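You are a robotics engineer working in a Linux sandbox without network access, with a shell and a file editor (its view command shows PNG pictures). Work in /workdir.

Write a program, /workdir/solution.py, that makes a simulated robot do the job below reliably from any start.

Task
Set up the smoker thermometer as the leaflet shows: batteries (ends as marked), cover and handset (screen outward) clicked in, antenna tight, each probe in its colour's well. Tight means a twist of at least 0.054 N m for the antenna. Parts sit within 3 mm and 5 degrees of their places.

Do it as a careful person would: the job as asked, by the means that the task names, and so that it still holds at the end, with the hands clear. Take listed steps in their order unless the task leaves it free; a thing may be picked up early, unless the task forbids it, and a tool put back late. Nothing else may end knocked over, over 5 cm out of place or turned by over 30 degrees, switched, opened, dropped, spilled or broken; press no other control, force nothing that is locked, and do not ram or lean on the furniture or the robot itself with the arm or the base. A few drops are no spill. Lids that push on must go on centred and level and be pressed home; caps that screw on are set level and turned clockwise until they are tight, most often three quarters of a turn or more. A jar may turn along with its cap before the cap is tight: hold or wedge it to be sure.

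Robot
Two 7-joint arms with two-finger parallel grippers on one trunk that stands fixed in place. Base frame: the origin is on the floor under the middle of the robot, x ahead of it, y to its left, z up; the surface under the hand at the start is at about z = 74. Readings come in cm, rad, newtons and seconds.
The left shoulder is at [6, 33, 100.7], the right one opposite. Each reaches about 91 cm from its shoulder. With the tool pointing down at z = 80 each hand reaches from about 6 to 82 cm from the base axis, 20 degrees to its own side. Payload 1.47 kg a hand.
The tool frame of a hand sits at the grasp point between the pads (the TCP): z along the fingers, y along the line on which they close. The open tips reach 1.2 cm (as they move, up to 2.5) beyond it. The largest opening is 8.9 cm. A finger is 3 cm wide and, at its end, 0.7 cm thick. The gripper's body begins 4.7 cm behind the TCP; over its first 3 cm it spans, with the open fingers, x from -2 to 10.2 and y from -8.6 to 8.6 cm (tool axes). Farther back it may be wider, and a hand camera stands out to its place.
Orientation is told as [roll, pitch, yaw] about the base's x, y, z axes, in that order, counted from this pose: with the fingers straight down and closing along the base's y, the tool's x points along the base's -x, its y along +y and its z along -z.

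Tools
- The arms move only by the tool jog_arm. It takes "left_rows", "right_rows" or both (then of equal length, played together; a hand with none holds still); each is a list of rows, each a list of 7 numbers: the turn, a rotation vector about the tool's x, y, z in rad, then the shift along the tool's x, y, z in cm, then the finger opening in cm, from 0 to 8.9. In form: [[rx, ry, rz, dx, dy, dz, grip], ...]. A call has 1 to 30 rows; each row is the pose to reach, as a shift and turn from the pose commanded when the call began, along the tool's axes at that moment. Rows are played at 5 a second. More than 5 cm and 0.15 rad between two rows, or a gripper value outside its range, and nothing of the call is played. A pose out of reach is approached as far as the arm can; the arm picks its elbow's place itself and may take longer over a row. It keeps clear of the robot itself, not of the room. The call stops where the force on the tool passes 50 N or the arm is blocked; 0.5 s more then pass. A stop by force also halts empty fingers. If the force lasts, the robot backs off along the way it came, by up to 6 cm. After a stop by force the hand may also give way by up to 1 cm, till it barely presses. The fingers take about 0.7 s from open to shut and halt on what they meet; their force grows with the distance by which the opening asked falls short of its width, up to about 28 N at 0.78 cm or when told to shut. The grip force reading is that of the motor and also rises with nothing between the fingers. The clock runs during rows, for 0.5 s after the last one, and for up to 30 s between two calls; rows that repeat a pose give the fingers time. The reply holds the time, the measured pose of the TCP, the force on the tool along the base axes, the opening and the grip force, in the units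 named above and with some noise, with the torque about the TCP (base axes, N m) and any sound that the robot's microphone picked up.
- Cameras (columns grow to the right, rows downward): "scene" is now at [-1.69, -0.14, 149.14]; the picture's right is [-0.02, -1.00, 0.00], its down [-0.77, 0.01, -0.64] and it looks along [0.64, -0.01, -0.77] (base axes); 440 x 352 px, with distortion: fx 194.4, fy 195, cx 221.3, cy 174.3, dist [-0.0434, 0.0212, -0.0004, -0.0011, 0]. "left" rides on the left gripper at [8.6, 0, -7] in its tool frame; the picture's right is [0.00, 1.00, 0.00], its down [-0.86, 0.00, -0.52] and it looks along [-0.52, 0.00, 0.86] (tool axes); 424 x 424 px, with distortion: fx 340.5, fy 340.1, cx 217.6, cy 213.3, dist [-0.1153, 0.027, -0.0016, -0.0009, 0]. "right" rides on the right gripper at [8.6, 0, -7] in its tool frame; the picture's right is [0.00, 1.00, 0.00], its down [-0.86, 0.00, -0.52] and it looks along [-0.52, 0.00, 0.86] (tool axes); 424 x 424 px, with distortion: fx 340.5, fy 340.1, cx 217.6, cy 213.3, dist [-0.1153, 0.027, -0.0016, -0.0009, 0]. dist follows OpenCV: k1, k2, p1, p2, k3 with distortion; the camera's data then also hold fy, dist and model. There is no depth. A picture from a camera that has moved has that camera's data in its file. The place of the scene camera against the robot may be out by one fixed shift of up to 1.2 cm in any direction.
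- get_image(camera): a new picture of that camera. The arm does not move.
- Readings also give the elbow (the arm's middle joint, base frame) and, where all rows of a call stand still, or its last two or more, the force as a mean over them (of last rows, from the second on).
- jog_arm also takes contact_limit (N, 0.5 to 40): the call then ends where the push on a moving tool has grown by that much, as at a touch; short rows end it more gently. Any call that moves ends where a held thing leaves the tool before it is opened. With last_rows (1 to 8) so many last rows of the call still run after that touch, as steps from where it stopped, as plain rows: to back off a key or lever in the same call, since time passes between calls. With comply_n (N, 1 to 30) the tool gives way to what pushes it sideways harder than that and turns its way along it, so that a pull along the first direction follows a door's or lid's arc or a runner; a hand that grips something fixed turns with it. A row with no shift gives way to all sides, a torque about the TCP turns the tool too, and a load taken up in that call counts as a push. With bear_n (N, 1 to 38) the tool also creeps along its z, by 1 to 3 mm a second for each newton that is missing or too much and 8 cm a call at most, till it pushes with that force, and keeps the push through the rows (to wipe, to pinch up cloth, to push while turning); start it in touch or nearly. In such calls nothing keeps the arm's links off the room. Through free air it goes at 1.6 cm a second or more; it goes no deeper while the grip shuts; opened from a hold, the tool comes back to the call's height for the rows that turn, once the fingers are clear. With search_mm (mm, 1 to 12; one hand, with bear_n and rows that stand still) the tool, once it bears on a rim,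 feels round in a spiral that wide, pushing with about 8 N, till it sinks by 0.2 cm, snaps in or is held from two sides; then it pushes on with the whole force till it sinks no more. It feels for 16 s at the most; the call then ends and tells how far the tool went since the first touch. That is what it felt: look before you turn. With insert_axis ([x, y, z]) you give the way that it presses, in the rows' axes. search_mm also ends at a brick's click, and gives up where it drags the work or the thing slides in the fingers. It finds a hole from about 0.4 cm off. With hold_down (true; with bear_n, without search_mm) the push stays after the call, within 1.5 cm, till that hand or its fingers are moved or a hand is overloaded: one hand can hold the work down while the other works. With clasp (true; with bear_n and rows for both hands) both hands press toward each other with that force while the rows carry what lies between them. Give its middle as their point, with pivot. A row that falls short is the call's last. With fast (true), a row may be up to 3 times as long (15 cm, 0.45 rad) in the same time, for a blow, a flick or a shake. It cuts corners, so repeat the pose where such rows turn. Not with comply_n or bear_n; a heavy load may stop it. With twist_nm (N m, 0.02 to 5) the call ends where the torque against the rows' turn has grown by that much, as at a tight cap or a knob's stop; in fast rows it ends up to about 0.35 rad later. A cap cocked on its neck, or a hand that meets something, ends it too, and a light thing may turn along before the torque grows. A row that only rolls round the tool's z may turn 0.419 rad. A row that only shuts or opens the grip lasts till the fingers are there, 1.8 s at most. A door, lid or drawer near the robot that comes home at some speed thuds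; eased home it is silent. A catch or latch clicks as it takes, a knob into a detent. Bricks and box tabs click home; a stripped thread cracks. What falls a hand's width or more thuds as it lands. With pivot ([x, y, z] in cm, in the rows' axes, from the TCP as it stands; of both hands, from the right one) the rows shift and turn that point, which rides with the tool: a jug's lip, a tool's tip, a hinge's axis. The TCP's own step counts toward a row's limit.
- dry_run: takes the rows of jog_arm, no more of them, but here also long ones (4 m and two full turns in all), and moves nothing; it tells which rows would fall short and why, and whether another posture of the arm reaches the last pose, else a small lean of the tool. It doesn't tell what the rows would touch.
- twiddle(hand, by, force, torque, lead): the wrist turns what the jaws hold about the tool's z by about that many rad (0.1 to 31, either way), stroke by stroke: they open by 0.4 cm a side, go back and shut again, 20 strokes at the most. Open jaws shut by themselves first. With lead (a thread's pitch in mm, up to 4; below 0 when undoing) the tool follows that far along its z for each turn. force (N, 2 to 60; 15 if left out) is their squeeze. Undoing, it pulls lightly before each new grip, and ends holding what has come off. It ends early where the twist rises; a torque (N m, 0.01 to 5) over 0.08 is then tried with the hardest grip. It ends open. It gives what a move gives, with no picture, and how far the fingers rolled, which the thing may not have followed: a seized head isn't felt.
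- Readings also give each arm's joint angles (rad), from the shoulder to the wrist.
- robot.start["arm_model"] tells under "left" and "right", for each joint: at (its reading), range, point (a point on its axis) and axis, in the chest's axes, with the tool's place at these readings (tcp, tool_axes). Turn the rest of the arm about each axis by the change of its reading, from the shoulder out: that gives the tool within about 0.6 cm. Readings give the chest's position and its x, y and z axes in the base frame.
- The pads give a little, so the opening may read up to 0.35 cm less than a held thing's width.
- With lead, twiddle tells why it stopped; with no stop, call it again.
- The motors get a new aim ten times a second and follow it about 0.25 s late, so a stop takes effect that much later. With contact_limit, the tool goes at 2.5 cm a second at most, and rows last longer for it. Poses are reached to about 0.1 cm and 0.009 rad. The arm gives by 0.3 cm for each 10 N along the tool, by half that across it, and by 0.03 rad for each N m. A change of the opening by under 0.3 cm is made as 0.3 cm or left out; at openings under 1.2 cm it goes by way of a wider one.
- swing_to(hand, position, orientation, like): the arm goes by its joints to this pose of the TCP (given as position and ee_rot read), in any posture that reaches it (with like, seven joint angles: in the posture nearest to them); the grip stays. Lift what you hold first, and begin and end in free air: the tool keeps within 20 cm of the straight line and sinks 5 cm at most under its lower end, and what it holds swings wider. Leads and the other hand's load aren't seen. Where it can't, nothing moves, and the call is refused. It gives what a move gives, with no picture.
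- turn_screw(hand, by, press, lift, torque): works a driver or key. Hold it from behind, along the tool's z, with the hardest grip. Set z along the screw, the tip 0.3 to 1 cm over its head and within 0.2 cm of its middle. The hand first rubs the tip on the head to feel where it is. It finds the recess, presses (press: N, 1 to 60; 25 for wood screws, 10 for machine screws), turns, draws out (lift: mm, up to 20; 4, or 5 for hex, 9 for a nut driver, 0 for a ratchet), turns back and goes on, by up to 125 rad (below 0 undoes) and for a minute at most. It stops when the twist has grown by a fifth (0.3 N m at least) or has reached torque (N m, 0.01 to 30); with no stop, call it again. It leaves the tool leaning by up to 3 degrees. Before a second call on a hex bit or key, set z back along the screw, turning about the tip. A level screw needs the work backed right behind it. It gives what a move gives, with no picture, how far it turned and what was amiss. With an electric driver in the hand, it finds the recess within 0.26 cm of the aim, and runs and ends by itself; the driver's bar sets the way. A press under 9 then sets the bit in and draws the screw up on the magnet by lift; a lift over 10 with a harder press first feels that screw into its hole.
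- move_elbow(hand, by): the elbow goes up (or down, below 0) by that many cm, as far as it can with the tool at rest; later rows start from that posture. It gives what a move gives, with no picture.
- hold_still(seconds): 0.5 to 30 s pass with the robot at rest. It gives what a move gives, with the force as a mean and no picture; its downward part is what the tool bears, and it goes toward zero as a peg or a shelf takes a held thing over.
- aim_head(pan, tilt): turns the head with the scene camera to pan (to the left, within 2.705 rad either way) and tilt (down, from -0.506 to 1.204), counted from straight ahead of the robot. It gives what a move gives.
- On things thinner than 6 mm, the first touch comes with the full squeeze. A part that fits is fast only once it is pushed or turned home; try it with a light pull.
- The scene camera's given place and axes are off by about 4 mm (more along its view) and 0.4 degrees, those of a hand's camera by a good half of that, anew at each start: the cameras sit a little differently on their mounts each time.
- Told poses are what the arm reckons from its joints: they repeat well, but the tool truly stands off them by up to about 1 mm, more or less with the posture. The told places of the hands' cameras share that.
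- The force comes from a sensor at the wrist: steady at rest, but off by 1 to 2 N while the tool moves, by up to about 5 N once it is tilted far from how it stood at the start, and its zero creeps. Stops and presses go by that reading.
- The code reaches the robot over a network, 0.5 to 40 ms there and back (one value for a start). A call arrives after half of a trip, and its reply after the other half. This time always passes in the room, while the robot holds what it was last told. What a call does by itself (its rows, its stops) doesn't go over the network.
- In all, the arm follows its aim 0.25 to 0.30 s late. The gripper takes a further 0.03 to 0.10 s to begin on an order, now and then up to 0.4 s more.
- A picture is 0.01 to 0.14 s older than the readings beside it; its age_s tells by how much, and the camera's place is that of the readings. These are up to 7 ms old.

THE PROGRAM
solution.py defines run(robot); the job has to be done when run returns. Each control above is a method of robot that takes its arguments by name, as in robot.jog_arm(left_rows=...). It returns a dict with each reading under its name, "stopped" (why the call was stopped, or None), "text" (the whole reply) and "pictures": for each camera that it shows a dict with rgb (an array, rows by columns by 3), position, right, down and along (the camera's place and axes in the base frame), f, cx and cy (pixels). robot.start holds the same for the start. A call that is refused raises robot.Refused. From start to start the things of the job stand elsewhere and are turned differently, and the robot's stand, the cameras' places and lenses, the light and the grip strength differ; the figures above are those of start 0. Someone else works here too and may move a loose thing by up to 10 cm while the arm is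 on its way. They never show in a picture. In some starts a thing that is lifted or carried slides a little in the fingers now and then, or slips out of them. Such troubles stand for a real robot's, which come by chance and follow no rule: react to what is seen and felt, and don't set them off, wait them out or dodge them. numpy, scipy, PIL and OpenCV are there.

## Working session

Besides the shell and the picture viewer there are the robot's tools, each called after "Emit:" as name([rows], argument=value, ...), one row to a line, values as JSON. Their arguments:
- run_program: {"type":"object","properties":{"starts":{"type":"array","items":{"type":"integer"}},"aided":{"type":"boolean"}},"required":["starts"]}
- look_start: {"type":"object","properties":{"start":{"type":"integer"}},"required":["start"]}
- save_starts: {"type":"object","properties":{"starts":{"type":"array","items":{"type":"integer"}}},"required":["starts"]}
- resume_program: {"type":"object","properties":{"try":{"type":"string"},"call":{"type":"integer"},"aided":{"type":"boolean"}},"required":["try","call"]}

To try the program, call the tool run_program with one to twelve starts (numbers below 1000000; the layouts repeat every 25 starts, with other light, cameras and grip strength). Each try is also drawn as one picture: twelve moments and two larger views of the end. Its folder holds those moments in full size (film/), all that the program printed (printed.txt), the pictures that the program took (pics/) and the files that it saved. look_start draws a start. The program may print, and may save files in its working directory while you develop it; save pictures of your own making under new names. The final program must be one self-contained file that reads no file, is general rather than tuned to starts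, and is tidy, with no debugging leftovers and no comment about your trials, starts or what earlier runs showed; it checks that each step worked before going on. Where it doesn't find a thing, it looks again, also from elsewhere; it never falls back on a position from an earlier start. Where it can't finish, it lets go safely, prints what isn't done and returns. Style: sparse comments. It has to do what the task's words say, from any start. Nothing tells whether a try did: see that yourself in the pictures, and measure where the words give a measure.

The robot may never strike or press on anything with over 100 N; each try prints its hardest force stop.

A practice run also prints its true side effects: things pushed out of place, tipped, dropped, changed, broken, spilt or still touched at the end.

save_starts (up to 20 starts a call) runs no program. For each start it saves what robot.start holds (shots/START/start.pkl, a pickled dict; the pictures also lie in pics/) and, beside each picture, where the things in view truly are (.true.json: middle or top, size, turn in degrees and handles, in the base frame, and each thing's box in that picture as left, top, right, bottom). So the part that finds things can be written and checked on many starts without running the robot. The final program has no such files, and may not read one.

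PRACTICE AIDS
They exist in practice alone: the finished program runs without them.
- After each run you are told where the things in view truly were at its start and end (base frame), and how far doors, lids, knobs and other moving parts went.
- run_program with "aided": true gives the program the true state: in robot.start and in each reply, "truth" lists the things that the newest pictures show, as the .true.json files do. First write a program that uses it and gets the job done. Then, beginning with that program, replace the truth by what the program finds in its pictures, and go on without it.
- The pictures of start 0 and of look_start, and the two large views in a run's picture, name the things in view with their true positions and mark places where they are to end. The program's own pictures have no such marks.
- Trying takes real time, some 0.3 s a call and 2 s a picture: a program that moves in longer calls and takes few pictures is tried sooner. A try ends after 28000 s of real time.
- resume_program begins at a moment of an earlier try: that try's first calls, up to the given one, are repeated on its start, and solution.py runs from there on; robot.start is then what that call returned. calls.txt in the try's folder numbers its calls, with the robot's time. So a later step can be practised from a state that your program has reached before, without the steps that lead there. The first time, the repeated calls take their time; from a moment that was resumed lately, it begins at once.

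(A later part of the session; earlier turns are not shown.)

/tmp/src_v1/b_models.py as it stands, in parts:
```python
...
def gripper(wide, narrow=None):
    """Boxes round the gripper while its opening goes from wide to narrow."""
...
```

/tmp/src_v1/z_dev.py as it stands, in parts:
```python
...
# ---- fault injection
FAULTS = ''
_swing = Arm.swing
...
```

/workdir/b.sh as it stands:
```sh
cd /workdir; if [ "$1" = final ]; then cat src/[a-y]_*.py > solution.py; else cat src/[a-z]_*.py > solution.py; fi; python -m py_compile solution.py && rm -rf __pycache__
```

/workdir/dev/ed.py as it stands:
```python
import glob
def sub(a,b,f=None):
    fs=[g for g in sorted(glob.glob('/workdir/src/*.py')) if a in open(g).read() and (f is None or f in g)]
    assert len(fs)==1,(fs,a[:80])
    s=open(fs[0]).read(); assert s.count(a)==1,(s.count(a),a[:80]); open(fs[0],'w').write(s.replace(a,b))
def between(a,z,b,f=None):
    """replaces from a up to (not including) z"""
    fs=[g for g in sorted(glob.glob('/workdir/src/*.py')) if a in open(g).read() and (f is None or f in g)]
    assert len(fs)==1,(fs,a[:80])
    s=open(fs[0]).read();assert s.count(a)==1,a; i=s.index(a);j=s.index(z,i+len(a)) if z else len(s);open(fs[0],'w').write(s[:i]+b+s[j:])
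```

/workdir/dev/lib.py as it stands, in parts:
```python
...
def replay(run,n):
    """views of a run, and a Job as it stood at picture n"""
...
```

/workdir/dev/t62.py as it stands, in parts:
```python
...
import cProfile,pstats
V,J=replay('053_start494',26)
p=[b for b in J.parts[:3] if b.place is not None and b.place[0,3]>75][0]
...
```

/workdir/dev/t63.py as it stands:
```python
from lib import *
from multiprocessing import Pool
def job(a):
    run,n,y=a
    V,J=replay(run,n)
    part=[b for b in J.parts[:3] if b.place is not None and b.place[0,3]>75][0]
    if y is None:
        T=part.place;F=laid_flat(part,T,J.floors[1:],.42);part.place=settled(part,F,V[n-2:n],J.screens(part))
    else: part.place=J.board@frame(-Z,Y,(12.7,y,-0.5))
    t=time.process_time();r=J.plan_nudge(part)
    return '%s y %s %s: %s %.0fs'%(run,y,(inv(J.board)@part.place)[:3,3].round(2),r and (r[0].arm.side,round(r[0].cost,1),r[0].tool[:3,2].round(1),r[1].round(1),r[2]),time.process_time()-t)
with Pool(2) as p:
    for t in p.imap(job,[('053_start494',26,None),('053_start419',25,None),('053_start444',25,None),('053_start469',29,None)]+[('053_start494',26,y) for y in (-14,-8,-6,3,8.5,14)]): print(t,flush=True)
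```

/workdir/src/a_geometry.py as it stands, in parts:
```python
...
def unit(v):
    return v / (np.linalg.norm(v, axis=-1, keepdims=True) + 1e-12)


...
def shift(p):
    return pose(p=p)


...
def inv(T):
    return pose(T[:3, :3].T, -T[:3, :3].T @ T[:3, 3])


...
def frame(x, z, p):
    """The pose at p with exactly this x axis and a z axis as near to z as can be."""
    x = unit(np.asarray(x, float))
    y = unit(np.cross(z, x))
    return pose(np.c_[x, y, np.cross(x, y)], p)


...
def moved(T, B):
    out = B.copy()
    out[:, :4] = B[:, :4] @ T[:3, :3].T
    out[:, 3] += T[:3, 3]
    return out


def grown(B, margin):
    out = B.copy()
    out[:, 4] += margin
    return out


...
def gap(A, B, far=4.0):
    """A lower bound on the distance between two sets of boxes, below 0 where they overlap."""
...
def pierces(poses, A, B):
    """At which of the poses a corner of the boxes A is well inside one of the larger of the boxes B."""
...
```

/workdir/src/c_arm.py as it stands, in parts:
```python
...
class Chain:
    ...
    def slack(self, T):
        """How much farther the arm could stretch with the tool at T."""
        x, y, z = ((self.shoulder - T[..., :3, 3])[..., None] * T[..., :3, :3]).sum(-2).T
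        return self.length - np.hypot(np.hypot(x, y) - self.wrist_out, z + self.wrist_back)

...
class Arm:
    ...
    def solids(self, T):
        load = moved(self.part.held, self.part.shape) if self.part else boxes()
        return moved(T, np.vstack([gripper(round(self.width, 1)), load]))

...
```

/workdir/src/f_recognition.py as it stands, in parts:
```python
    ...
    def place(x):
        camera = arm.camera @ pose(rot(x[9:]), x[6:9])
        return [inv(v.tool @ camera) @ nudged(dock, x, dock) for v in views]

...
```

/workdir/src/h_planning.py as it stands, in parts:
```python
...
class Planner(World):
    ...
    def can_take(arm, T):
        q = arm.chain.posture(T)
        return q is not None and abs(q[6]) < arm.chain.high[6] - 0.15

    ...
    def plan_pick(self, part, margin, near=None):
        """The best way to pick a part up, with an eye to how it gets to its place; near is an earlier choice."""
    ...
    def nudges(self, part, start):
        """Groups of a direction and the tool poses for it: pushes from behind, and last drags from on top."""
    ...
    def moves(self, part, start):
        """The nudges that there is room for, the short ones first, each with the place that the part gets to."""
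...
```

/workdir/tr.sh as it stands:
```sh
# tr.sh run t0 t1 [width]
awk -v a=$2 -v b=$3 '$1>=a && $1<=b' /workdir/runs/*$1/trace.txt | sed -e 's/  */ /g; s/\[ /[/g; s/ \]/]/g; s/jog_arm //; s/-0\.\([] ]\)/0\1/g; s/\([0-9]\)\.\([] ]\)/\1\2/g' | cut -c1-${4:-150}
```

```bash
cd /workdir/dev; cat > t60.py <<'E'
from lib import *
for run,n in (('053_start494',26),):
    V,J=replay(run,n)
    p=[b for b in J.parts[:3] if b.place is not None and b.place[0,3]>75][0]
    for y in (-24,-22,-18,-14,-4,-1,0,1,2,3,4,6,9,12):
        row=''
        for x in (12.7,12.9,13.1,13.4,13.8,14.2,14.6,15.2,15.8):
            p.place=J.board@frame(-Z,Y,(x,y,-0.5))
            c=J.plan_pick(p,.1)
            row+=' %5.1f%s%.0f'%(c.cost,c.arm.side[0],c.grasp.opening) if c.arm else '    -   '
        print('%4d'%y,row,flush=True)
    for y in (-2.5,-1,0.5,2.5):
        start=J.board@frame(-Z,Y,(12.8,y,-0.5));print(y,[(n[0].arm.side[0],round(n[0].cost,1),(inv(J.board)@T)[:2,3].round(1).tolist()) for n,T in J.moves(p,start)])
E
time python t60.py | sed 's/np.float64//g'
```

```text
 -24   19.1r7  20.3r7  19.0r7  20.0r7  19.2r7   6.1r2   6.9r2   6.5r2   8.2r2
 -22     -       -       -       -       -      7.2r2   7.8r2   9.3r2  10.0r2
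 -18     -       -       -       -       -       -       -       -       -   
 -14     -       -       -       -       -       -       -       -       -   
  -4     -       -       -       -       -       -       -       -       -   
  -1     -       -       -       -       -       -       -       -       -   
   0     -       -       -       -       -       -       -       -       -   
   1     -       -       -       -       -       -       -       -       -   
   2     -       -     22.2l7  21.4l7  21.8l7  21.8l7    -       -       -   
   3     -       -     21.9l7  21.0l7  21.0l7  21.2l7  21.5l7    -       -   
   4     -       -     21.6l7  20.8l7  20.8l7  21.0l7  21.2l7    -       -   
   6     -     19.4l7  19.4l7  19.4l7  19.5l7  19.6l7  19.6l7  20.3l7  21.3l7
   9     -     19.4l7  19.6l7  19.4l7  19.3l7  19.6l7  19.5l7  10.3l2  20.8l7
  12     -     21.5l7  20.8l7  20.6l7  20.2l7  20.5l7  20.6l7  11.1l2  21.0l7
-2.5 [('r', (7.0), [12.8, -1.0]), ('r', (7.3), [12.8, 0.5])]
-1 [('r', (7.3), [12.8, 0.5]), ('l', (4.3), [12.8, -2.5]), ('r', (7.6), [12.8, 2.0]), ('l', (9.5), [12.7, -2.5]), ('l', (5.2), [14.3, -1.0]), ('l', (5.2), [15.8, -1.0])]
0.5 [('r', (7.5), [12.8, 2.0]), ('l', (3.4), [12.8, -1.0]), ('l', (4.3), [12.8, -2.5]), ('l', (3.6), [12.7, -1.0]), ('l', (8.1), [12.5, -2.5]), ('l', (4.1), [14.3, 0.5]), ('l', (4.1), [15.8, 0.5])]
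2.5 [('l', (3.0), [12.8, 1.0]), ('l', (3.3), [12.8, -0.5]), ('l', (4.3), [12.8, -2.5]), ('l', (3.2), [12.7, 1.0]), ('l', (3.4), [12.5, -0.5]), ('l', (3.3), [14.3, 2.5]), ('l', (3.3), [15.8, 2.5])]
real	2m30.026s
user	1m34.441s
sys	0m0.509s
```

```bash
cd /workdir/dev; cat > t64.py <<'E'
from lib import *
V,J=replay('053_start494',26)
p=[b for b in J.parts[:3] if b.place is not None and b.place[0,3]>75][0]
start=J.board@frame(-Z,Y,(12.8,-2.5,-0.5));around=J.solids(p)
d,tools=next(J.nudges(p,start))[1][0];print(d,len(tools))
arm=J.arms[1];hand=gripper(0,0);out=[]
tools=tools[tools[:,2,2]<-.45]
tools=tools[~pierces(tools,grown(hand,-.4),around)&~pierces(tools,hand,J.floors)]
for T in tools:
    way=8.6*d
    passed=[shift(u*way)@T for u in np.linspace(0,1,7)];passed+=[P@shift(-4*Z) for P in (passed[0],passed[-1])]
    H=np.vstack([moved(P,hand) for P in passed]);room=gap(H,around,2.5)
    if room>-.5 and gap(moved(T,hand),J.floors)>0.05:
        k=np.argmin([gap(H,b[None]) for b in around]);j=np.argmin([gap(h[None],around[k:k+1]) for h in H])
        out.append((room,(inv(J.board)@T)[:3,3].round(2),T[:3,0].round(2),T[:3,2].round(2),round(arm.chain.slack(shift(way)@T),1),k,divmod(j,14),round(min(gap(moved(T@shift(-dd*Z),hand),moved(start,p.shape)) for dd in (0,2)),2),J.can_take(arm,T)))
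for o in sorted(out,key=lambda o:-o[0]):
    if o[4]>0: print('%.2f'%o[0],*o[1:])
E
python t64.py | sed 's/np.float64//g;s/np.int64//g' | head -30
```

```text
[-0.001  1.    -0.004] 2272
-0.33 [12.77 -7.69  1.88] [ 0.05 -0.97 -0.25] [ 0.17  0.26 -0.95] 0.1 5 ((7), (13)) 0.6 True
-0.33 [12.77 -7.69  1.88] [-0.05  0.97  0.25] [ 0.17  0.26 -0.95] 0.1 5 ((7), (9)) 0.6 True
```

```bash
cd /workdir/dev; sed -i 's/^tools=tools\[~pierces.*/tools=tools[(tools[:,1,2]>.45)\&(tools[:,1,0]>.3)]/; s/if room>-.5 and gap(moved(T,hand),J.floors)>0.05:/if room>-1.5:/; s/J.can_take(arm,T)))/round(gap(moved(T,hand),J.floors),2),J.can_take(arm,T)))/' t64.py; python t64.py | sed 's/np.float64//g;s/np.int64//g' | head -24
```

```text
[-0.001  1.    -0.004] 2272
0.31 [12.56 -6.26  1.9 ] [-0.06  0.71  0.7 ] [ 0.06  0.71 -0.7 ] 0.4 5 ((8), (9)) -0.36 -0.13 True
0.04 [12.86 -6.26  1.9 ] [-0.06  0.71  0.7 ] [ 0.06  0.71 -0.7 ] 0.1 30 ((0), (13)) -0.37 -0.13 True
0.01 [12.26 -6.26  1.9 ] [-0.06  0.71  0.7 ] [ 0.06  0.71 -0.7 ] 0.7 5 ((8), (9)) -0.34 -0.28 True
-0.05 [12.92 -6.26  1.93] [-0.12  0.71  0.7 ] [ 0.12  0.71 -0.7 ] 1.3 5 ((8), (9)) -0.37 -0.06 True
-0.09 [12.78 -6.3   1.96] [-0.32  0.68  0.66] [ 0.06  0.71 -0.7 ] 0.2 5 ((1), (1)) -0.3 -0.02 True
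-0.17 [12.91 -5.52  2.01] [-0.09  0.87  0.49] [ 0.15  0.5  -0.85] 0.6 5 ((7), (9)) -0.67 -0.0 True
-0.22 [12.65 -6.3   1.91] [0.2  0.68 0.7 ] [ 0.06  0.71 -0.7 ] 0.3 5 ((8), (1)) -0.34 -0.25 True
-0.29 [11.96 -6.26  1.9 ] [-0.06  0.71  0.7 ] [ 0.06  0.71 -0.7 ] 1.0 5 ((8), (9)) -0.32 -0.57 True
-0.35 [12.62 -6.26  1.93] [-0.12  0.71  0.7 ] [ 0.12  0.71 -0.7 ] 1.6 5 ((8), (9)) -0.37 -0.19 True
-0.39 [12.48 -6.3   1.96] [-0.32  0.68  0.66] [ 0.06  0.71 -0.7 ] 0.5 5 ((1), (1)) -0.29 -0.24 True
-0.40 [13.31 -6.3   1.85] [0.14 0.68 0.72] [ 0.12  0.71 -0.7 ] 0.9 5 ((8), (1)) -0.42 -0.03 True
-0.46 [12.61 -5.52  2.01] [-0.09  0.87  0.49] [ 0.15  0.5  -0.85] 0.9 5 ((7), (9)) -0.67 -0.0 True
-0.52 [12.35 -6.3   1.91] [0.2  0.68 0.7 ] [ 0.06  0.71 -0.7 ] 0.6 5 ((8), (1)) -0.32 -0.55 True
-0.65 [12.32 -6.26  1.93] [-0.12  0.71  0.7 ] [ 0.12  0.71 -0.7 ] 1.9 5 ((8), (9)) -0.35 -0.19 True
-0.69 [12.18 -6.3   1.96] [-0.32  0.68  0.66] [ 0.06  0.71 -0.7 ] 0.8 5 ((1), (1)) -0.27 -0.27 True
-0.69 [13.01 -6.3   1.85] [0.14 0.68 0.72] [ 0.12  0.71 -0.7 ] 1.2 5 ((8), (1)) -0.42 -0.07 True
-0.76 [12.31 -5.52  2.01] [-0.09  0.87  0.49] [ 0.15  0.5  -0.85] 1.2 5 ((7), (9)) -0.64 -0.05 True
-0.95 [12.02 -6.26  1.93] [-0.12  0.71  0.7 ] [ 0.12  0.71 -0.7 ] 2.2 5 ((8), (9)) -0.29 -0.35 True
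-0.99 [11.88 -6.3   1.96] [-0.32  0.68  0.66] [ 0.06  0.71 -0.7 ] 1.1 5 ((1), (1)) -0.25 -0.54 True
-0.99 [12.71 -6.3   1.85] [0.14 0.68 0.72] [ 0.12  0.71 -0.7 ] 1.5 5 ((8), (1)) -0.42 -0.07 True
-1.05 [12.69 -6.26  1.94] [-0.18  0.71  0.68] [ 0.18  0.71 -0.68] 2.7 5 ((1), (1)) -0.39 -0.14 True
-1.05 [12.01 -5.52  2.01] [-0.09  0.87  0.49] [ 0.15  0.5  -0.85] 1.4 5 ((7), (9)) -0.57 -0.35 True
-1.14 [12.55 -6.3   1.95] [-0.37  0.68  0.63] [ 0.12  0.71 -0.7 ] 1.7 5 ((1), (1)) -0.33 -0.1 True
```

```bash
cd /workdir; PYTHONPATH=dev python - <<'E'
from ed import *
between('''        own = [unit(a * [1, 1, 0]) for a in start''','''            others += [axis]''','''        lanes = unit(np.vstack([self.board[:3, :2].T, self.leaflet[1, 1]]) * [1, 1, 0])
        own = [unit(a * [1, 1, 0]) for a in start[:3, [2] if part.round else [0, 1, 2]].T if abs(a[2]) < 0.3]
        own = [next((b for b in lanes[:2] if abs(a @ b) > 0.999), a) for a in own]
        others, reach = [], grown(gripper(0), 0.2)
        for axis in lanes:
''')
E
cd dev; time OMP_NUM_THREADS=1 python t63.py | sed 's/np.float64//g;s/array//g'
```

```text
053_start494 y None [12.8  -2.45 -0.53]: ('right', (8.6), ([ 0.1,  0.7, -0.7]), ([-0. ,  8.6, -0. ]), False) 5s
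053_start419 y None [12.71 -2.62 -0.51]: ('right', (5.1), ([ 0.1,  0.5, -0.9]), ([ 0.5,  5.6, -0. ]), False) 11s
053_start444 y None [12.72 -2.59 -0.49]: ('right', (6.5), ([ 0.1,  0.5, -0.9]), ([ 0.5,  5.6, -0. ]), False) 9s
053_start469 y None [12.77 -2.44 -0.51]: ('right', (5.7), ([ 0.1,  0.7, -0.7]), ([ 0.5,  5.6, -0. ]), False) 10s
053_start494 y -14 [ 12.7 -14.   -0.5]: ('right', (6.8), ([ 0.2,  0.3, -1. ]), ([  0. , -11.6,   0. ]), False) 7s
053_start494 y -8 [12.7 -8.  -0.5]: ('right', (4.1), ([ 0.2,  0.3, -1. ]), ([-0. ,  2.1, -0. ]), False) 15s
053_start494 y -6 [12.7 -6.  -0.5]: ('right', (6.9), ([ 0.2,  0.5, -0.9]), ([-0. , 11.6, -0. ]), False) 6s
053_start494 y 3 [12.7  3.  -0.5]: ('left', (3.1), ([ 0.3, -0.5, -0.8]), ([ 3.,  0., -0.]), True) 10s
053_start494 y 8.5 [12.7  8.5 -0.5]: ('left', (3.2), ([ 0.2, -0.3, -1. ]), ([-0. ,  2.1, -0. ]), False) 2s
053_start494 y 14 [12.7 14.  -0.5]: ('left', (3.1), ([ 0.2, -0.5, -0.9]), ([ 0. , -3.6,  0. ]), False) 5s
real	0m52.664s
user	1m26.107s
sys	0m0.965s
```

```bash
cd /workdir; sh b.sh; awk 'length>120' solution.py | grep -v "^_\|^ *_\|^for _\|    _" | head -5
```

```text
    if isinstance(a, Choice): return 'Choice(%.1f %s %s open %s)' % (a.cost, _fmt(a.arm), _fmt(a.tool), a.grasp and round(a.grasp.opening,1))
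                      camera=self.camera, gains=self.gains, dock=self.bot.dock, board=self.bot.board, leaflet=self.bot.leaflet,
                      parts=[(p.name, p.place, p.held if p.holder else None, p.holder and p.holder.side) for p in self.bot.parts]))
    if part and splits == 4 and type(part).__name__[0] in FAULTS and type(part) not in _dropped and distance(goal, self.aim) > 6:
```

Emit:
run_program(starts=[419,444,469,494,519,544], aided=true)

```text
start 419: the program ran to its end; ended at 957 s after 529 calls; force stops 0; side effects: none; picture: runs/054_start419/film.png
truly, at the start (base frame, cm): battery middle [55.2, 23.1, 75.9], turned -19.0 degrees; battery middle [62.1, 17.0, 76.3], turned 90.0 degrees; battery middle [77.0, -3.0, 74.7], turned 91.0 degrees; battery cover middle [69.9, 25.6, 76.3], turned 44.0 degrees; antenna middle [72.7, 17.0, 79.1], turned -90.0 degrees; handset middle [53.6, -2.2, 76.1], turned 13.0 degrees; thermometer dock middle [64.2, -0.5, 80.4], turned -90.0 degrees; cream prep board middle [64.2, -0.5, 79.2], turned -90.0 degrees
truly, at the end (base frame, cm): battery cover middle [64.0, 4.1, 78.4], turned 91.0 degrees; antenna middle [67.9, 9.5, 81.9], turned -89.0 degrees; handset middle [61.2, -6.2, 81.9], turned -90.0 degrees
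the cover slipped; trying again
the cover slipped; trying again
t 957 cpu 105 pics 96 calls 432

start 444: the program ran to its end; ended at 746 s after 399 calls; force stops 0; side effects: none; picture: runs/054_start444/film.png
truly, at the start (base frame, cm): red probe middle [68.7, -21.0, 81.6], turned -90.0 degrees; yellow probe middle [68.7, -29.0, 81.6], turned -90.0 degrees; green probe middle [68.7, -17.0, 81.6], turned -90.0 degrees; blue probe middle [68.7, -25.0, 81.6], turned -90.0 degrees; battery middle [55.2, 23.1, 75.9], turned -19.0 degrees; battery middle [62.1, 17.0, 76.3], turned 90.0 degrees; battery middle [77.0, -3.0, 74.7], turned 91.0 degrees; battery cover middle [69.9, 25.6, 76.3], turned 44.0 degrees; antenna middle [72.7, 17.0, 79.1], turned -90.0 degrees; handset middle [53.6, -2.2, 76.1], turned 13.0 degrees; thermometer dock middle [64.2, -0.5, 80.4], turned -90.0 degrees; cream prep board middle [64.2, -0.5, 79.2], turned -90.0 degrees
truly, at the end (base frame, cm): red probe middle [68.1, -2.1, 82.9], turned -72.0 degrees; yellow probe middle [68.0, -5.0, 82.9], turned -30.0 degrees; green probe middle [68.1, -7.9, 82.9], turned -90.0 degrees; blue probe middle [68.0, -10.8, 82.9], turned -79.0 degrees; battery cover middle [63.9, 3.8, 78.4], turned 89.0 degrees; antenna middle [68.0, 9.0, 81.9], turned -91.0 degrees; handset middle [60.7, -6.4, 81.9], turned -92.0 degrees
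t 746 cpu 80 pics 68 calls 331

start 469: the program ran to its end; ended at 877 s after 439 calls; force stops 0; side effects: none; picture: runs/054_start469/film.png
truly, at the start (base frame, cm): yellow probe middle [68.7, -29.0, 81.6], turned -90.0 degrees; battery middle [55.2, 23.1, 75.9], turned -19.0 degrees; battery middle [62.1, 17.0, 76.3], turned 90.0 degrees; battery cover middle [69.9, 25.6, 76.3], turned 44.0 degrees; antenna middle [72.7, 17.0, 79.1], turned -90.0 degrees; handset middle [53.6, -2.2, 76.1], turned 13.0 degrees; thermometer dock middle [64.2, -0.5, 80.4], turned -90.0 degrees; cream prep board middle [64.2, -0.5, 79.2], turned -90.0 degrees
truly, at the end (base frame, cm): battery cover middle [63.8, 3.6, 78.4], turned -90.0 degrees; antenna middle [67.8, 9.0, 81.9], turned -90.0 degrees; handset middle [60.9, -6.7, 81.9], turned -90.0 degrees
t 877 cpu 212 pics 74 calls 365

start 494: the program ran to its end; ended at 828 s after 427 calls; force stops 0; side effects: none; picture: runs/054_start494/film.png
truly, at the start (base frame, cm): red probe middle [68.7, -21.0, 81.6], turned -90.0 degrees; yellow probe middle [68.7, -29.0, 81.6], turned -90.0 degrees; green probe middle [68.7, -17.0, 81.6], turned -90.0 degrees; blue probe middle [68.7, -25.0, 81.6], turned -90.0 degrees; battery middle [55.2, 23.1, 75.9], turned -19.0 degrees; battery middle [62.1, 17.0, 76.3], turned 90.0 degrees; battery middle [77.0, -3.0, 74.7], turned 91.0 degrees; battery cover middle [69.9, 25.6, 76.3], turned 44.0 degrees; antenna middle [72.7, 17.0, 79.1], turned -90.0 degrees; handset middle [53.6, -2.2, 76.1], turned 13.0 degrees; thermometer dock middle [64.2, -0.5, 80.4], turned -90.0 degrees; cream prep board middle [64.2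, -0.5, 79.2], turned -90.0 degrees
truly, at the end (base frame, cm): battery cover middle [64.0, 4.0, 78.4], turned -89.0 degrees; antenna middle [68.0, 9.4, 81.9], turned -104.0 degrees; handset middle [61.2, -6.3, 81.9], turned -89.0 degrees
t 828 cpu 97 pics 72 calls 355

start 519: the program ran to its end; ended at 745 s after 403 calls; force stops 0; side effects: none; picture: runs/054_start519/film.png
truly, at the start (base frame, cm): red probe middle [68.7, -21.0, 81.6], turned -90.0 degrees; yellow probe middle [68.7, -29.0, 81.6], turned -90.0 degrees; green probe middle [68.7, -17.0, 81.6], turned -90.0 degrees; blue probe middle [68.7, -25.0, 81.6], turned -90.0 degrees; battery middle [55.2, 23.1, 75.9], turned -19.0 degrees; battery middle [62.1, 17.0, 76.3], turned 90.0 degrees; battery middle [77.0, -3.0, 74.7], turned 91.0 degrees; battery cover middle [69.9, 25.6, 76.3], turned 44.0 degrees; antenna middle [72.7, 17.0, 79.1], turned -90.0 degrees; handset middle [53.6, -2.2, 76.1], turned 13.0 degrees; thermometer dock middle [64.2, -0.5, 80.4], turned -90.0 degrees; cream prep board middle [64.2, -0.5, 79.2], turned -90.0 degrees
truly, at the end (base frame, cm): red probe middle [68.3, -1.8, 82.9], turned -69.0 degrees; yellow probe middle [68.3, -4.6, 82.9], turned -20.0 degrees; green probe middle [68.4, -7.6, 82.9], turned -79.0 degrees; blue probe middle [68.4, -10.5, 82.9], turned -88.0 degrees; battery cover middle [64.0, 4.0, 78.4], turned 90.0 degrees; antenna middle [67.9, 9.4, 81.9], turned -88.0 degrees; handset middle [61.1, -6.3, 81.9], turned -90.0 degrees
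t 745 cpu 74 pics 68 calls 335

start 544: the program ran to its end; ended at 847 s after 451 calls; force stops 0; side effects: none; picture: runs/054_start544/film.png
truly, at the start (base frame, cm): battery middle [55.2, 23.1, 75.9], turned -19.0 degrees; battery middle [62.1, 17.0, 76.3], turned 90.0 degrees; battery middle [77.0, -3.0, 74.7], turned 91.0 degrees; battery cover middle [69.9, 25.6, 76.3], turned 44.0 degrees; antenna middle [72.7, 17.0, 79.1], turned -90.0 degrees; handset middle [53.6, -2.2, 76.1], turned 13.0 degrees; thermometer dock middle [64.2, -0.5, 80.4], turned -90.0 degrees; cream prep board middle [64.2, -0.5, 79.2], turned -90.0 degrees
truly, at the end (base frame, cm): battery cover middle [64.1, 4.1, 78.4], turned 90.0 degrees; antenna middle [68.0, 9.5, 81.9], turned -90.0 degrees; handset middle [61.2, -6.2, 81.9], turned -89.0 degrees
the fingers met something on the way to the battery; trying again
t 846 cpu 105 pics 78 calls 373
```

```bash
cd /workdir; for s in 419 444 469 494 519 544; do echo == $s; sh tr.sh 054_start$s 0 9999 | awk '/plan_nudge/{f=1} f&&/plan_rest/{exit} f' | grep "plan_nudge\|<inspect\|plan_pick Choice([0-9]\|!pick\|close_in False\|take" | sed 's/x\[[^]]*\] //' | cut -c1-120 | head -22; done
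```

```text
== 419
 186.7 <plan_nudge [Choice(5.1 right T([77.13 -7.73 77.2] z[0.12 0.49 -0.86]) open 0.0),[0.49 5.58 0],False] 
 224.7 <inspect True T([76.96 1.64 74.7] z[0 1 0])
 224.7 <plan_pick Choice(22.2 left T([78.21 1.64 76.86] z[0.34 0 -0.94]) open 6.6) 
 224.7 <plan_nudge [Choice(3.4 left T([76.78 1.58 78.31] z[0.37 -0.5 -0.78]) open 0.0),[3 0 0],True] 
 263.2 <inspect True T([77.4 1.63 74.7] z[-0.01 1 0])
 263.2 <plan_pick Choice(20.4 left T([77.72 1.63 76.74] z[0.34 0 -0.94]) open 6.6) 
 266.8 <plan_pick Choice(20.4 left T([77.76 1.59 76.74] z[0.34 0 -0.94]) open 6.6) 
 272.3 >take left battery grasp T([77.76 1.59 76.74] z[0.34 0 -0.94])
== 444
 177.8 <plan_nudge [Choice(5.9 right T([76.98 -7.69 77.2] z[0.12 0.49 -0.86]) open 0.0),[0.49 5.58 0],False] 
 216.6 <inspect True T([77.95 1.81 74.7] z[0.08 1 0])
 216.6 <plan_pick Choice(21.3 left T([78.27 1.79 76.74] z[0.34 -0.03 -0.94]) open 6.6) 
 226.1 <plan_pick Choice(20.3 left T([78.15 1.84 76.74] z[0.34 -0.02 -0.94]) open 6.6) 
 231.8 >take left battery grasp T([78.15 1.84 76.74] z[0.34 -0.02 -0.94])
== 469
 185.7 <plan_nudge [Choice(5.6 right T([77.61 -7.86 77.13] z[0.13 0.7 -0.7]) open 0.0),[0.53 5.57 0],False] 
 225.4 <inspect True T([78.19 -0.22 74.7] z[0.55 0.84 0])
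 225.4 <plan_pick Choice(10.2 right T([78.36 -24.86 77.12] z[0.17 0.26 -0.95]) open 2.0) 
 225.4 <plan_nudge [Choice(3.2 left T([78.7 4.42 77.15] z[0.36 -0.5 -0.78]) open 0.0),[-0.02 -5.6 0],False] 
 282.5 <inspect True T([78.29 -3.9 74.7] z[0.66 0.75 0])
 282.5 <plan_pick Choice(8.5 left T([78.86 9.49 77.18] z[0.39 0.33 -0.86]) open 2.9) 
 282.5 <plan_nudge [Choice(7.1 right T([77.41 -8.55 77.18] z[0.12 0.49 -0.86]) open 0.0),[0.53 5.57 0],False] 
 341.7 <inspect True T([78.45 -0.41 74.7] z[0.7 0.72 0])
 341.7 <plan_pick Choice(24.1 right T([79.69 0.55 77.18] z[0.3 0.41 -0.86]) open 2.0) 
 348.1 <plan_pick Choice(23.2 right T([79.69 0.6 77.18] z[0.29 0.41 -0.86]) open 2.0) 
 357.9 >take right battery grasp T([79.69 0.6 77.18] z[0.29 0.41 -0.86])
== 494
 197.2 <plan_nudge [Choice(6.8 right T([77.46 -7.71 77.16] z[0.12 0.71 -0.7]) open 0.0),[0.01 8.6 0],False] 
 235.0 <inspect True T([76.93 4.99 74.7] z[0.02 1 0])
 235.0 <plan_pick Choice(20.0 left T([78.57 4.98 76.77] z[0.42 -0.01 -0.91]) open 6.6) 
 235.0 <plan_nudge [Choice(2.7 left T([76.05 5.13 77.95] z[0.33 -0.26 -0.91]) open 0.0),[3 0 0],True] 
 276.9 <inspect True T([78.48 4.94 74.7] z[0 1 0])
 276.9 <plan_pick Choice(19.8 left T([78.27 4.94 76.72] z[0.34 0 -0.94]) open 6.6) 
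 287.9 <plan_pick Choice(19.5 left T([78.29 4.95 76.72] z[0.34 0 -0.94]) open 6.6) 
 294.3 >take left battery grasp T([78.29 4.95 76.72] z[0.34 0 -0.94])
== 519
 176.5 <plan_nudge [Choice(6.1 right T([77.41 -7.63 77.23] z[0.15 0.5 -0.85]) open 0.0),[-0.03 8.6 0],False] 
 214.3 <inspect True T([76.92 4.8 74.7] z[0 1 0])
 214.3 <plan_pick Choice(20.5 left T([77.41 4.8 76.71] z[0.26 0 -0.97]) open 6.6) 
 223.7 <plan_pick Choice(19.4 left T([77.47 4.81 76.71] z[0.26 0 -0.97]) open 6.6) 
 229.2 >take left battery grasp T([77.47 4.81 76.71] z[0.26 0 -0.97])
== 544
 182.1 <plan_nudge [Choice(9.3 right T([77.48 -7.65 77.16] z[0.12 0.71 -0.7]) open 0.0),[-0.03 8.6 0],False] 
 221.0 <inspect True T([76.95 5.05 74.7] z[0.01 1 0])
 221.0 <plan_pick Choice(20.2 left T([77.61 10.05 76.66] z[0.17 0 -0.98]) open 6.6) 
 221.0 <plan_nudge [Choice(4.5 left T([76.84 1.25 77.12] z[0.25 -0.26 -0.93]) open 0.0),[-0.02 5.6 0],False] 
 253.4 <inspect True T([76.93 10.32 74.7] z[0.01 1 0])
 253.4 <plan_pick Choice(19.0 left T([78.75 10.32 76.75] z[0.34 0 -0.94]) open 6.6) 
 253.4 <plan_nudge [Choice(2.6 left T([76 8.2 78.26] z[0.25 -0.26 -0.93]) open 0.0),[3 0.01 0],True] 
 300.6 <inspect True T([78.6 10.26 74.7] z[0 1 0])
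 300.6 <plan_pick Choice(19.0 left T([78.92 10.26 76.75] z[0.34 0 -0.94]) open 6.6) 
 304.7 <plan_pick Choice(18.8 left T([78.95 10.34 76.75] z[0.34 0 -0.94]) open 6.6) 
 311.9 <close_in False 
 313.3 !pick Trouble('the fingers met something on the way to the battery')
 320.7 <inspect True T([78.58 15.28 74.7] z[-0.01 1 0])
 320.7 <plan_pick Choice(18.9 left T([78.24 15.28 76.63] z[0.17 0 -0.98]) open 6.6) 
 326.9 <plan_pick Choice(18.6 left T([78.23 15.37 76.63] z[0.17 0 -0.98]) open 6.6) 
 333.5 >take left battery grasp T([78.23 15.37 76.63] z[0.17 0 -0.98])
```

Emit:
run_program(starts=[422,524,501,515], aided=true)

```text
start 422: the program ran to its end; ended at 741 s after 398 calls; force stops 0; side effects: none; picture: runs/055_start422/film.png
truly, at the start (base frame, cm): battery middle [50.7, 7.3, 75.9], turned -177.0 degrees; battery middle [51.1, 16.7, 75.9], turned 120.0 degrees; battery middle [62.1, 7.0, 76.3], turned -90.0 degrees; battery cover middle [65.9, 17.7, 75.9], turned 10.0 degrees; antenna middle [67.7, 7.0, 79.1], turned -90.0 degrees; handset middle [48.9, -39.6, 76.1], turned 114.0 degrees
truly, at the end (base frame, cm): red probe middle [62.9, -11.7, 82.9], turned -87.0 degrees; yellow probe middle [63.1, -14.7, 82.9], turned -178.0 degrees; green probe middle [63.2, -17.5, 82.9], turned -88.0 degrees; battery cover middle [58.4, -6.1, 78.4], turned 93.0 degrees; antenna middle [62.2, -0.6, 81.9], turned -88.0 degrees; handset middle [55.8, -16.5, 81.9], turned -87.0 degrees
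the battery did not click in; trying again
t 741 cpu 68 pics 68 calls 329

start 524: the program ran to its end; ended at 699 s after 383 calls; force stops 0; side effects: none; picture: runs/055_start524/film.png
truly, at the start (base frame, cm): yellow probe middle [63.7, -19.0, 81.6], turned -90.0 degrees; green probe middle [63.7, -7.0, 81.6], turned -90.0 degrees; battery middle [48.4, 30.4, 75.9], turned 173.0 degrees; battery middle [57.1, 27.0, 76.3], turned 90.0 degrees; battery middle [68.1, 32.9, 75.9], turned 145.0 degrees; battery cover middle [54.5, 38.5, 76.3], turned 50.0 degrees; antenna middle [67.7, 27.0, 79.1], turned -90.0 degrees; handset middle [55.2, -23.7, 75.7], turned 176.0 degrees; thermometer dock middle [59.2, 9.5, 80.4], turned -90.0 degrees; cream prep board middle [59.2, 9.5, 79.2], turned -90.0 degrees
truly, at the end (base frame, cm): red probe middle [63.5, 8.0, 82.9], turned -90.0 degrees; yellow probe middle [63.4, 5.1, 82.9], turned -10.0 degrees; green probe middle [63.4, 2.2, 82.9], turned -87.0 degrees; blue probe middle [63.4, -0.7, 82.9], turned -78.0 degrees; battery cover middle [59.1, 13.9, 78.4], turned -90.0 degrees; antenna middle [63.2, 19.2, 81.9], turned -87.0 degrees; handset middle [56.1, 3.6, 81.9], turned -90.0 degrees
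the fingers met something on the way to the battery; trying again
t 699 cpu 63 pics 67 calls 316

start 501: the program ran to its end; ended at 733 s after 410 calls; force stops 0; side effects: none; picture: runs/055_start501/film.png
truly, at the start (base frame, cm): red probe middle [63.7, -26.0, 81.6], turned -90.0 degrees; yellow probe middle [63.7, -34.0, 81.6], turned -90.0 degrees; green probe middle [63.7, -22.0, 81.6], turned -90.0 degrees; blue probe middle [63.7, -30.0, 81.6], turned -90.0 degrees; battery middle [40.6, 5.4, 74.7], turned -72.0 degrees; battery middle [77.9, 27.7, 74.7], turned -42.0 degrees; battery middle [75.1, -5.4, 74.7], turned -92.0 degrees; battery cover middle [51.9, 22.4, 76.3], turned -23.0 degrees; antenna middle [67.7, 12.0, 79.1], turned -90.0 degrees; handset middle [57.0, -34.5, 76.1], turned 95.0 degrees; thermometer dock middle [59.2, -5.5, 80.4], turned -90.0 degrees; cream prep board middle [59.2, -5.5, 79.2], turned -90.0 degrees
truly, at the end (base frame, cm): red probe middle [63.2, -6.5, 82.9], turned -90.0 degrees; yellow probe middle [63.2, -9.3, 82.9], turned -180.0 degrees; green probe middle [63.2, -12.3, 82.9], turned -90.0 degrees; blue probe middle [63.2, -15.2, 82.9], turned -90.0 degrees; battery cover middle [58.9, -0.6, 78.4], turned 90.0 degrees; antenna middle [62.9, 4.7, 81.9], turned -90.0 degrees; handset middle [55.9, -10.9, 81.9], turned -90.0 degrees
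t 733 cpu 43 pics 69 calls 340

start 515: the program ran to its end; ended at 752 s after 410 calls; force stops 0; side effects: none; picture: runs/055_start515/film.png
truly, at the start (base frame, cm): red probe middle [63.7, -21.0, 81.6], turned -90.0 degrees; yellow probe middle [63.7, -29.0, 81.6], turned -90.0 degrees; green probe middle [63.7, -17.0, 81.6], turned -90.0 degrees; blue probe middle [63.7, -25.0, 81.6], turned -90.0 degrees; battery middle [49.4, 15.9, 75.9], turned -135.0 degrees; battery middle [65.4, 27.8, 75.9], turned -164.0 degrees; battery middle [64.8, 16.6, 75.9], turned -90.0 degrees; battery cover middle [54.3, 28.8, 76.3], turned -61.0 degrees; antenna middle [67.7, 17.0, 79.1], turned -90.0 degrees; handset middle [54.8, -15.4, 76.1], turned -104.0 degrees; thermometer dock middle [59.2, -0.5, 80.4], turned -90.0 degrees; cream prep board middle [59.2, -0.5, 79.2], turned -90.0 degrees
truly, at the end (base frame, cm): red probe middle [63.5, -1.7, 82.9], turned -89.0 degrees; yellow probe middle [63.5, -4.8, 82.9], turned -180.0 degrees; green probe middle [63.6, -7.7, 82.9], turned -90.0 degrees; blue probe middle [63.6, -10.5, 82.9], turned -90.0 degrees; battery cover middle [59.1, 4.1, 78.4], turned 90.0 degrees; antenna middle [63.1, 9.4, 81.9], turned -90.0 degrees; handset middle [56.2, -6.2, 81.9], turned -90.0 degrees
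t 752 cpu 75 pics 70 calls 338
```

```bash
cd /workdir; t=$(grep -m1 '!poke' runs/055_start422/trace.txt | awk '{print int($1)}'); echo $t; sh tr.sh 055_start422 $((t-34)) $((t+40)) 170 | grep -v "swing_to\|refit\|picture" | cut -c1-150
```

```text
242
 213.4 . l 1 p[52.83 8.1 83.67] w3.00 F[-0.2 -0.4 -0.1] 
 213.4 >confirm battery view26
 213.4 <confirm None T([50.35 6.97 75.9] x[0 0 -1] z[-1 -0.05 0])
 213.4 <plan_pick Choice(7.5 left T([49.58 7.15 78.38] x[0.87 0 -0.5] z[-0.5 -0.1 -0.86]) open 2.9) 
 214.6 . l 1 p[52.83 8.1 83.68] w3.00 F[-0.2 -0.4 -0.1] 
 214.6 >close_in left T([49.58 7.15 78.38] x[0.87 0 -0.5] z[-0.5 -0.1 -0.86])
 216.0 . l 4 p[51.35 7.5 81.44] w3.00 F[-0.2 -0.3 0.1] 
 217.7 . l 6 3.5 p[50.12 7.24 79.38] w3.00 F[-0.2 -0.2 0] 
 219.4 . l 6 3 p[49.59 7.13 78.39] w3.00 F[0 -0.6 0.5] 
 219.4 <close_in True 
 219.4 >take left battery grasp T([49.58 7.15 78.38] x[0.87 0 -0.5] z[-0.5 -0.1 -0.86])
 220.4 . l 1 p[49.59 7.14 78.39] w1.44 F[-0.3 -0.3 0.7] 
 222.1 . l 6 14 p[49.64 7.2 81.45] w1.44 F[0 -0.1 -0.2] 
 222.1 >insert left
 222.1 >line_up left
 225.4 <line_up T([56.56 -6.68 80.14] x[0 0.86 -0.5] z[0 -0.5 -0.86]) 
 226.2 . l 1 p[56.53 -6.72 83.29] w1.44 F[-0.1 -0.5 -0.1] 
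 227.7 . l 5 3.5 p[56.58 -6.69 81.66] w1.44 F[-0.1 -0.2 0] 
 228.6 . l 2 p[56.57 -6.68 81.52] w1.44 F[-0.2 -0.5 0] 
 231.4 . l 10 2.5 p[56.59 -6.62 79.91] w1.44 F[-0.1 -0.4 1.1] stopped in row 10 (left hand): the force on the tool changed by as much as was asked; th
 232.4 . l 2 2.5 p[56.61 -6.64 79.91] w1.44 F[-0.4 -0.3 0.7] stopped in row 2 (left hand): the force on the tool changed by as much as was asked; the 
 232.4 <try_spot None 0.32
 232.4 <insert True 
 232.4 <bring left 
 232.4 >let_go left 0.50
 233.3 . l 1 p[56.5 -6.63 79.91] w1.92 F[-0.4 -0.1 0.3] 
 234.7 . l 4 p[56.59 -4.35 83.76] w1.92 F[-0.2 -0.5 0.2] 
 234.7 >poke battery 20
 234.7 <plan_poke Choice(0.5 left T([56.57 -5.93 80.77] x[0.01 1 0] z[0 0 -1]) open 0.0) 
 237.3 . l 1 p[56.56 -5.91 83.75] w0.00 F[-0.4 -0.5 -0.3] 
 238.4 . l 3 p[56.6 -5.99 82] w0.00 F[-0.3 -0.2 -0.1] 
 239.9 . l 11 2.5 p[56.6 -6.02 81.47] w0.00 F[-0.2 -0.6 0.3] stopped in row 5 (left hand): the force on the tool changed by as much as was asked; the 
 241.0 . l 9 2.5 p[56.63 -6.05 81.46] w0.00 F[-0.3 -0.4 0.5] stopped in row 3 (left hand): the force on the tool changed by as much as was asked; the 
 242.3 . l 4 p[56.57 -5.94 85.43] w0.00 F[-0.2 -0.3 -0.3] 
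 242.3 !poke Trouble('the battery did not click in')
 242.3 !install Trouble('the battery did not click in')
 242.3 >recover battery
 245.2 . l 1 p[54.41 -11.24 98.8] w8.88 F[-0.3 -0.5 -0.3] 
 245.2 >install battery
 245.2 >find battery
 245.2 >inspect battery [56.62 -5.15 77.41] [T([56.62 -5.9 77.41] x[0 0 -1] z[0 -1 0])]
 247.0 <inspect True T([56.59 -5.61 77.91] x[0 0.35 -0.94] z[-0.01 -0.94 -0.35])
 247.0 <find None T([56.59 -5.61 77.91] x[0 0.35 -0.94] z[-0.01 -0.94 -0.35])
 247.0 >bring battery
 247.0 >pick battery
 247.0 <plan_pick Choice(5.4 left T([56.58 -6.07 80.15] x[0.01 0.98 0.21] z[0 0.21 -0.98]) open 2.0) 
 247.0 >hover left T([56.58 -6.07 80.15] x[0.01 0.98 0.21] z[0 0.21 -0.98]) 3.00
 252.7 . l 1 p[60.66 1.84 93.11] w2.95 F[-0.4 -0.5 0] 
 254.4 >confirm battery view30
 254.4 <confirm None T([56.65 -5.57 77.96] x[0.01 0.35 -0.94] z[-0.02 -0.94 -0.35])
 254.4 <plan_pick Choice(5.4 left T([56.25 -6.01 80.17] x[0.04 0.98 0.22] z[0.18 0.21 -0.96]) open 2.0) 
 256.3 . l 1 p[56.6 -7.34 86.01] w1.96 F[-0.2 -0.4 -0.1] 
 256.3 >close_in left T([56.25 -6.01 80.17] x[0.04 0.98 0.22] z[0.18 0.21 -0.96])
 257.6 . l 4 p[55.64 -6.78 83.53] w1.96 F[0.1 -0.1 0.4] 
 259.4 . l 6 3.5 p[56.06 -6.2 81.32] w1.96 F[-0.3 -0.2 0.2] 
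 261.1 . l 6 3 p[56.25 -5.98 80.17] w1.96 F[-0.2 -0.3 0.1] 
 261.1 <close_in True 
 261.1 >take left battery grasp T([56.25 -6.01 80.17] x[0.04 0.98 0.22] z[0.18 0.21 -0.96])
 262.2 . l 1 p[56.22 -5.99 80.2] w1.44 F[-1.1 0.3 0.4] 
 264.0 . l 6 14 p[56.2 -6.05 83.21] w1.44 F[-0.3 -0.3 -0.6] 
 264.0 >insert left
 264.0 >line_up left
 265.2 <line_up T([56.56 -5.55 79.89] x[0 0.99 -0.14] z[0 -0.14 -0.99]) 
 266.0 . l 1 p[56.57 -5.5 83.11] w1.44 F[-0.4 -0.2 0] 
 267.6 . l 5 3.5 p[56.54 -5.62 81.35] w1.44 F[0 -0.6 0.1] 
 268.5 . l 2 p[56.55 -5.51 81.35] w1.44 F[0 -0.6 -0.1] 
 270.9 . l 10 2.5 p[56.53 -5.53 80] w1.44 F[-0.7 -0.7 -0.1] stopped in row 9 (left hand): the force on the tool changed by as much as was asked; the c
 272.0 . l 3 2.5 p[56.53 -5.52 80] w1.44 F[-0.6 -0.8 0.4] stopped in row 3 (left hand): the force on the tool changed by as much as was asked; the com
 272.0 <try_spot None 0.66
 272.0 <insert True 
 272.0 <bring left 
 272.0 >let_go left 0.50
 272.9 . l 1 p[56.55 -5.49 79.99] w1.92 F[-0.4 -0.3 0.1] 
 274.3 . l 4 p[56.58 -4.79 84.36] w1.92 F[-0.1 -0.4 -0.3] 
 274.3 >poke battery 20
 274.3 <plan_poke Choice(0.5 left T([56.56 -5.93 80.77] x[0 1 0] z[0 0 -1]) open 0.0) 
 275.2 . l 1 p[56.58 -4.79 84.48] w0.00 F[-0.1 -0.3 -0.1] 
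 276.5 . l 4 p[56.54 -5.98 81.92] w0.00 F[-0.1 -0.2 0] 
 278.8 . l 11 2.5 p[56.57 -5.98 80.75] w0.00 F[-0.3 -0.3 0.8] stopped in row 9 (left hand): the force on the tool changed by as much as was asked; the
 279.9 . l 5 2.5 p[56.6 -6 80.73] w0.00 F[-0.3 -0.3 0.4] stopped in row 3 (left hand): the force on the tool changed by as much as was asked; the comm
 279.9 >press left 20 0.81
 281.0 . l 3 p[56.56 -6 80.71] w0.00 F[0.3 0 3] 
```

```bash
cd /workdir; sed -i "s/^FAULTS = ''/FAULTS = 'BPA'/" src/z_dev.py; sh b.sh
```

```text
(no output)
```

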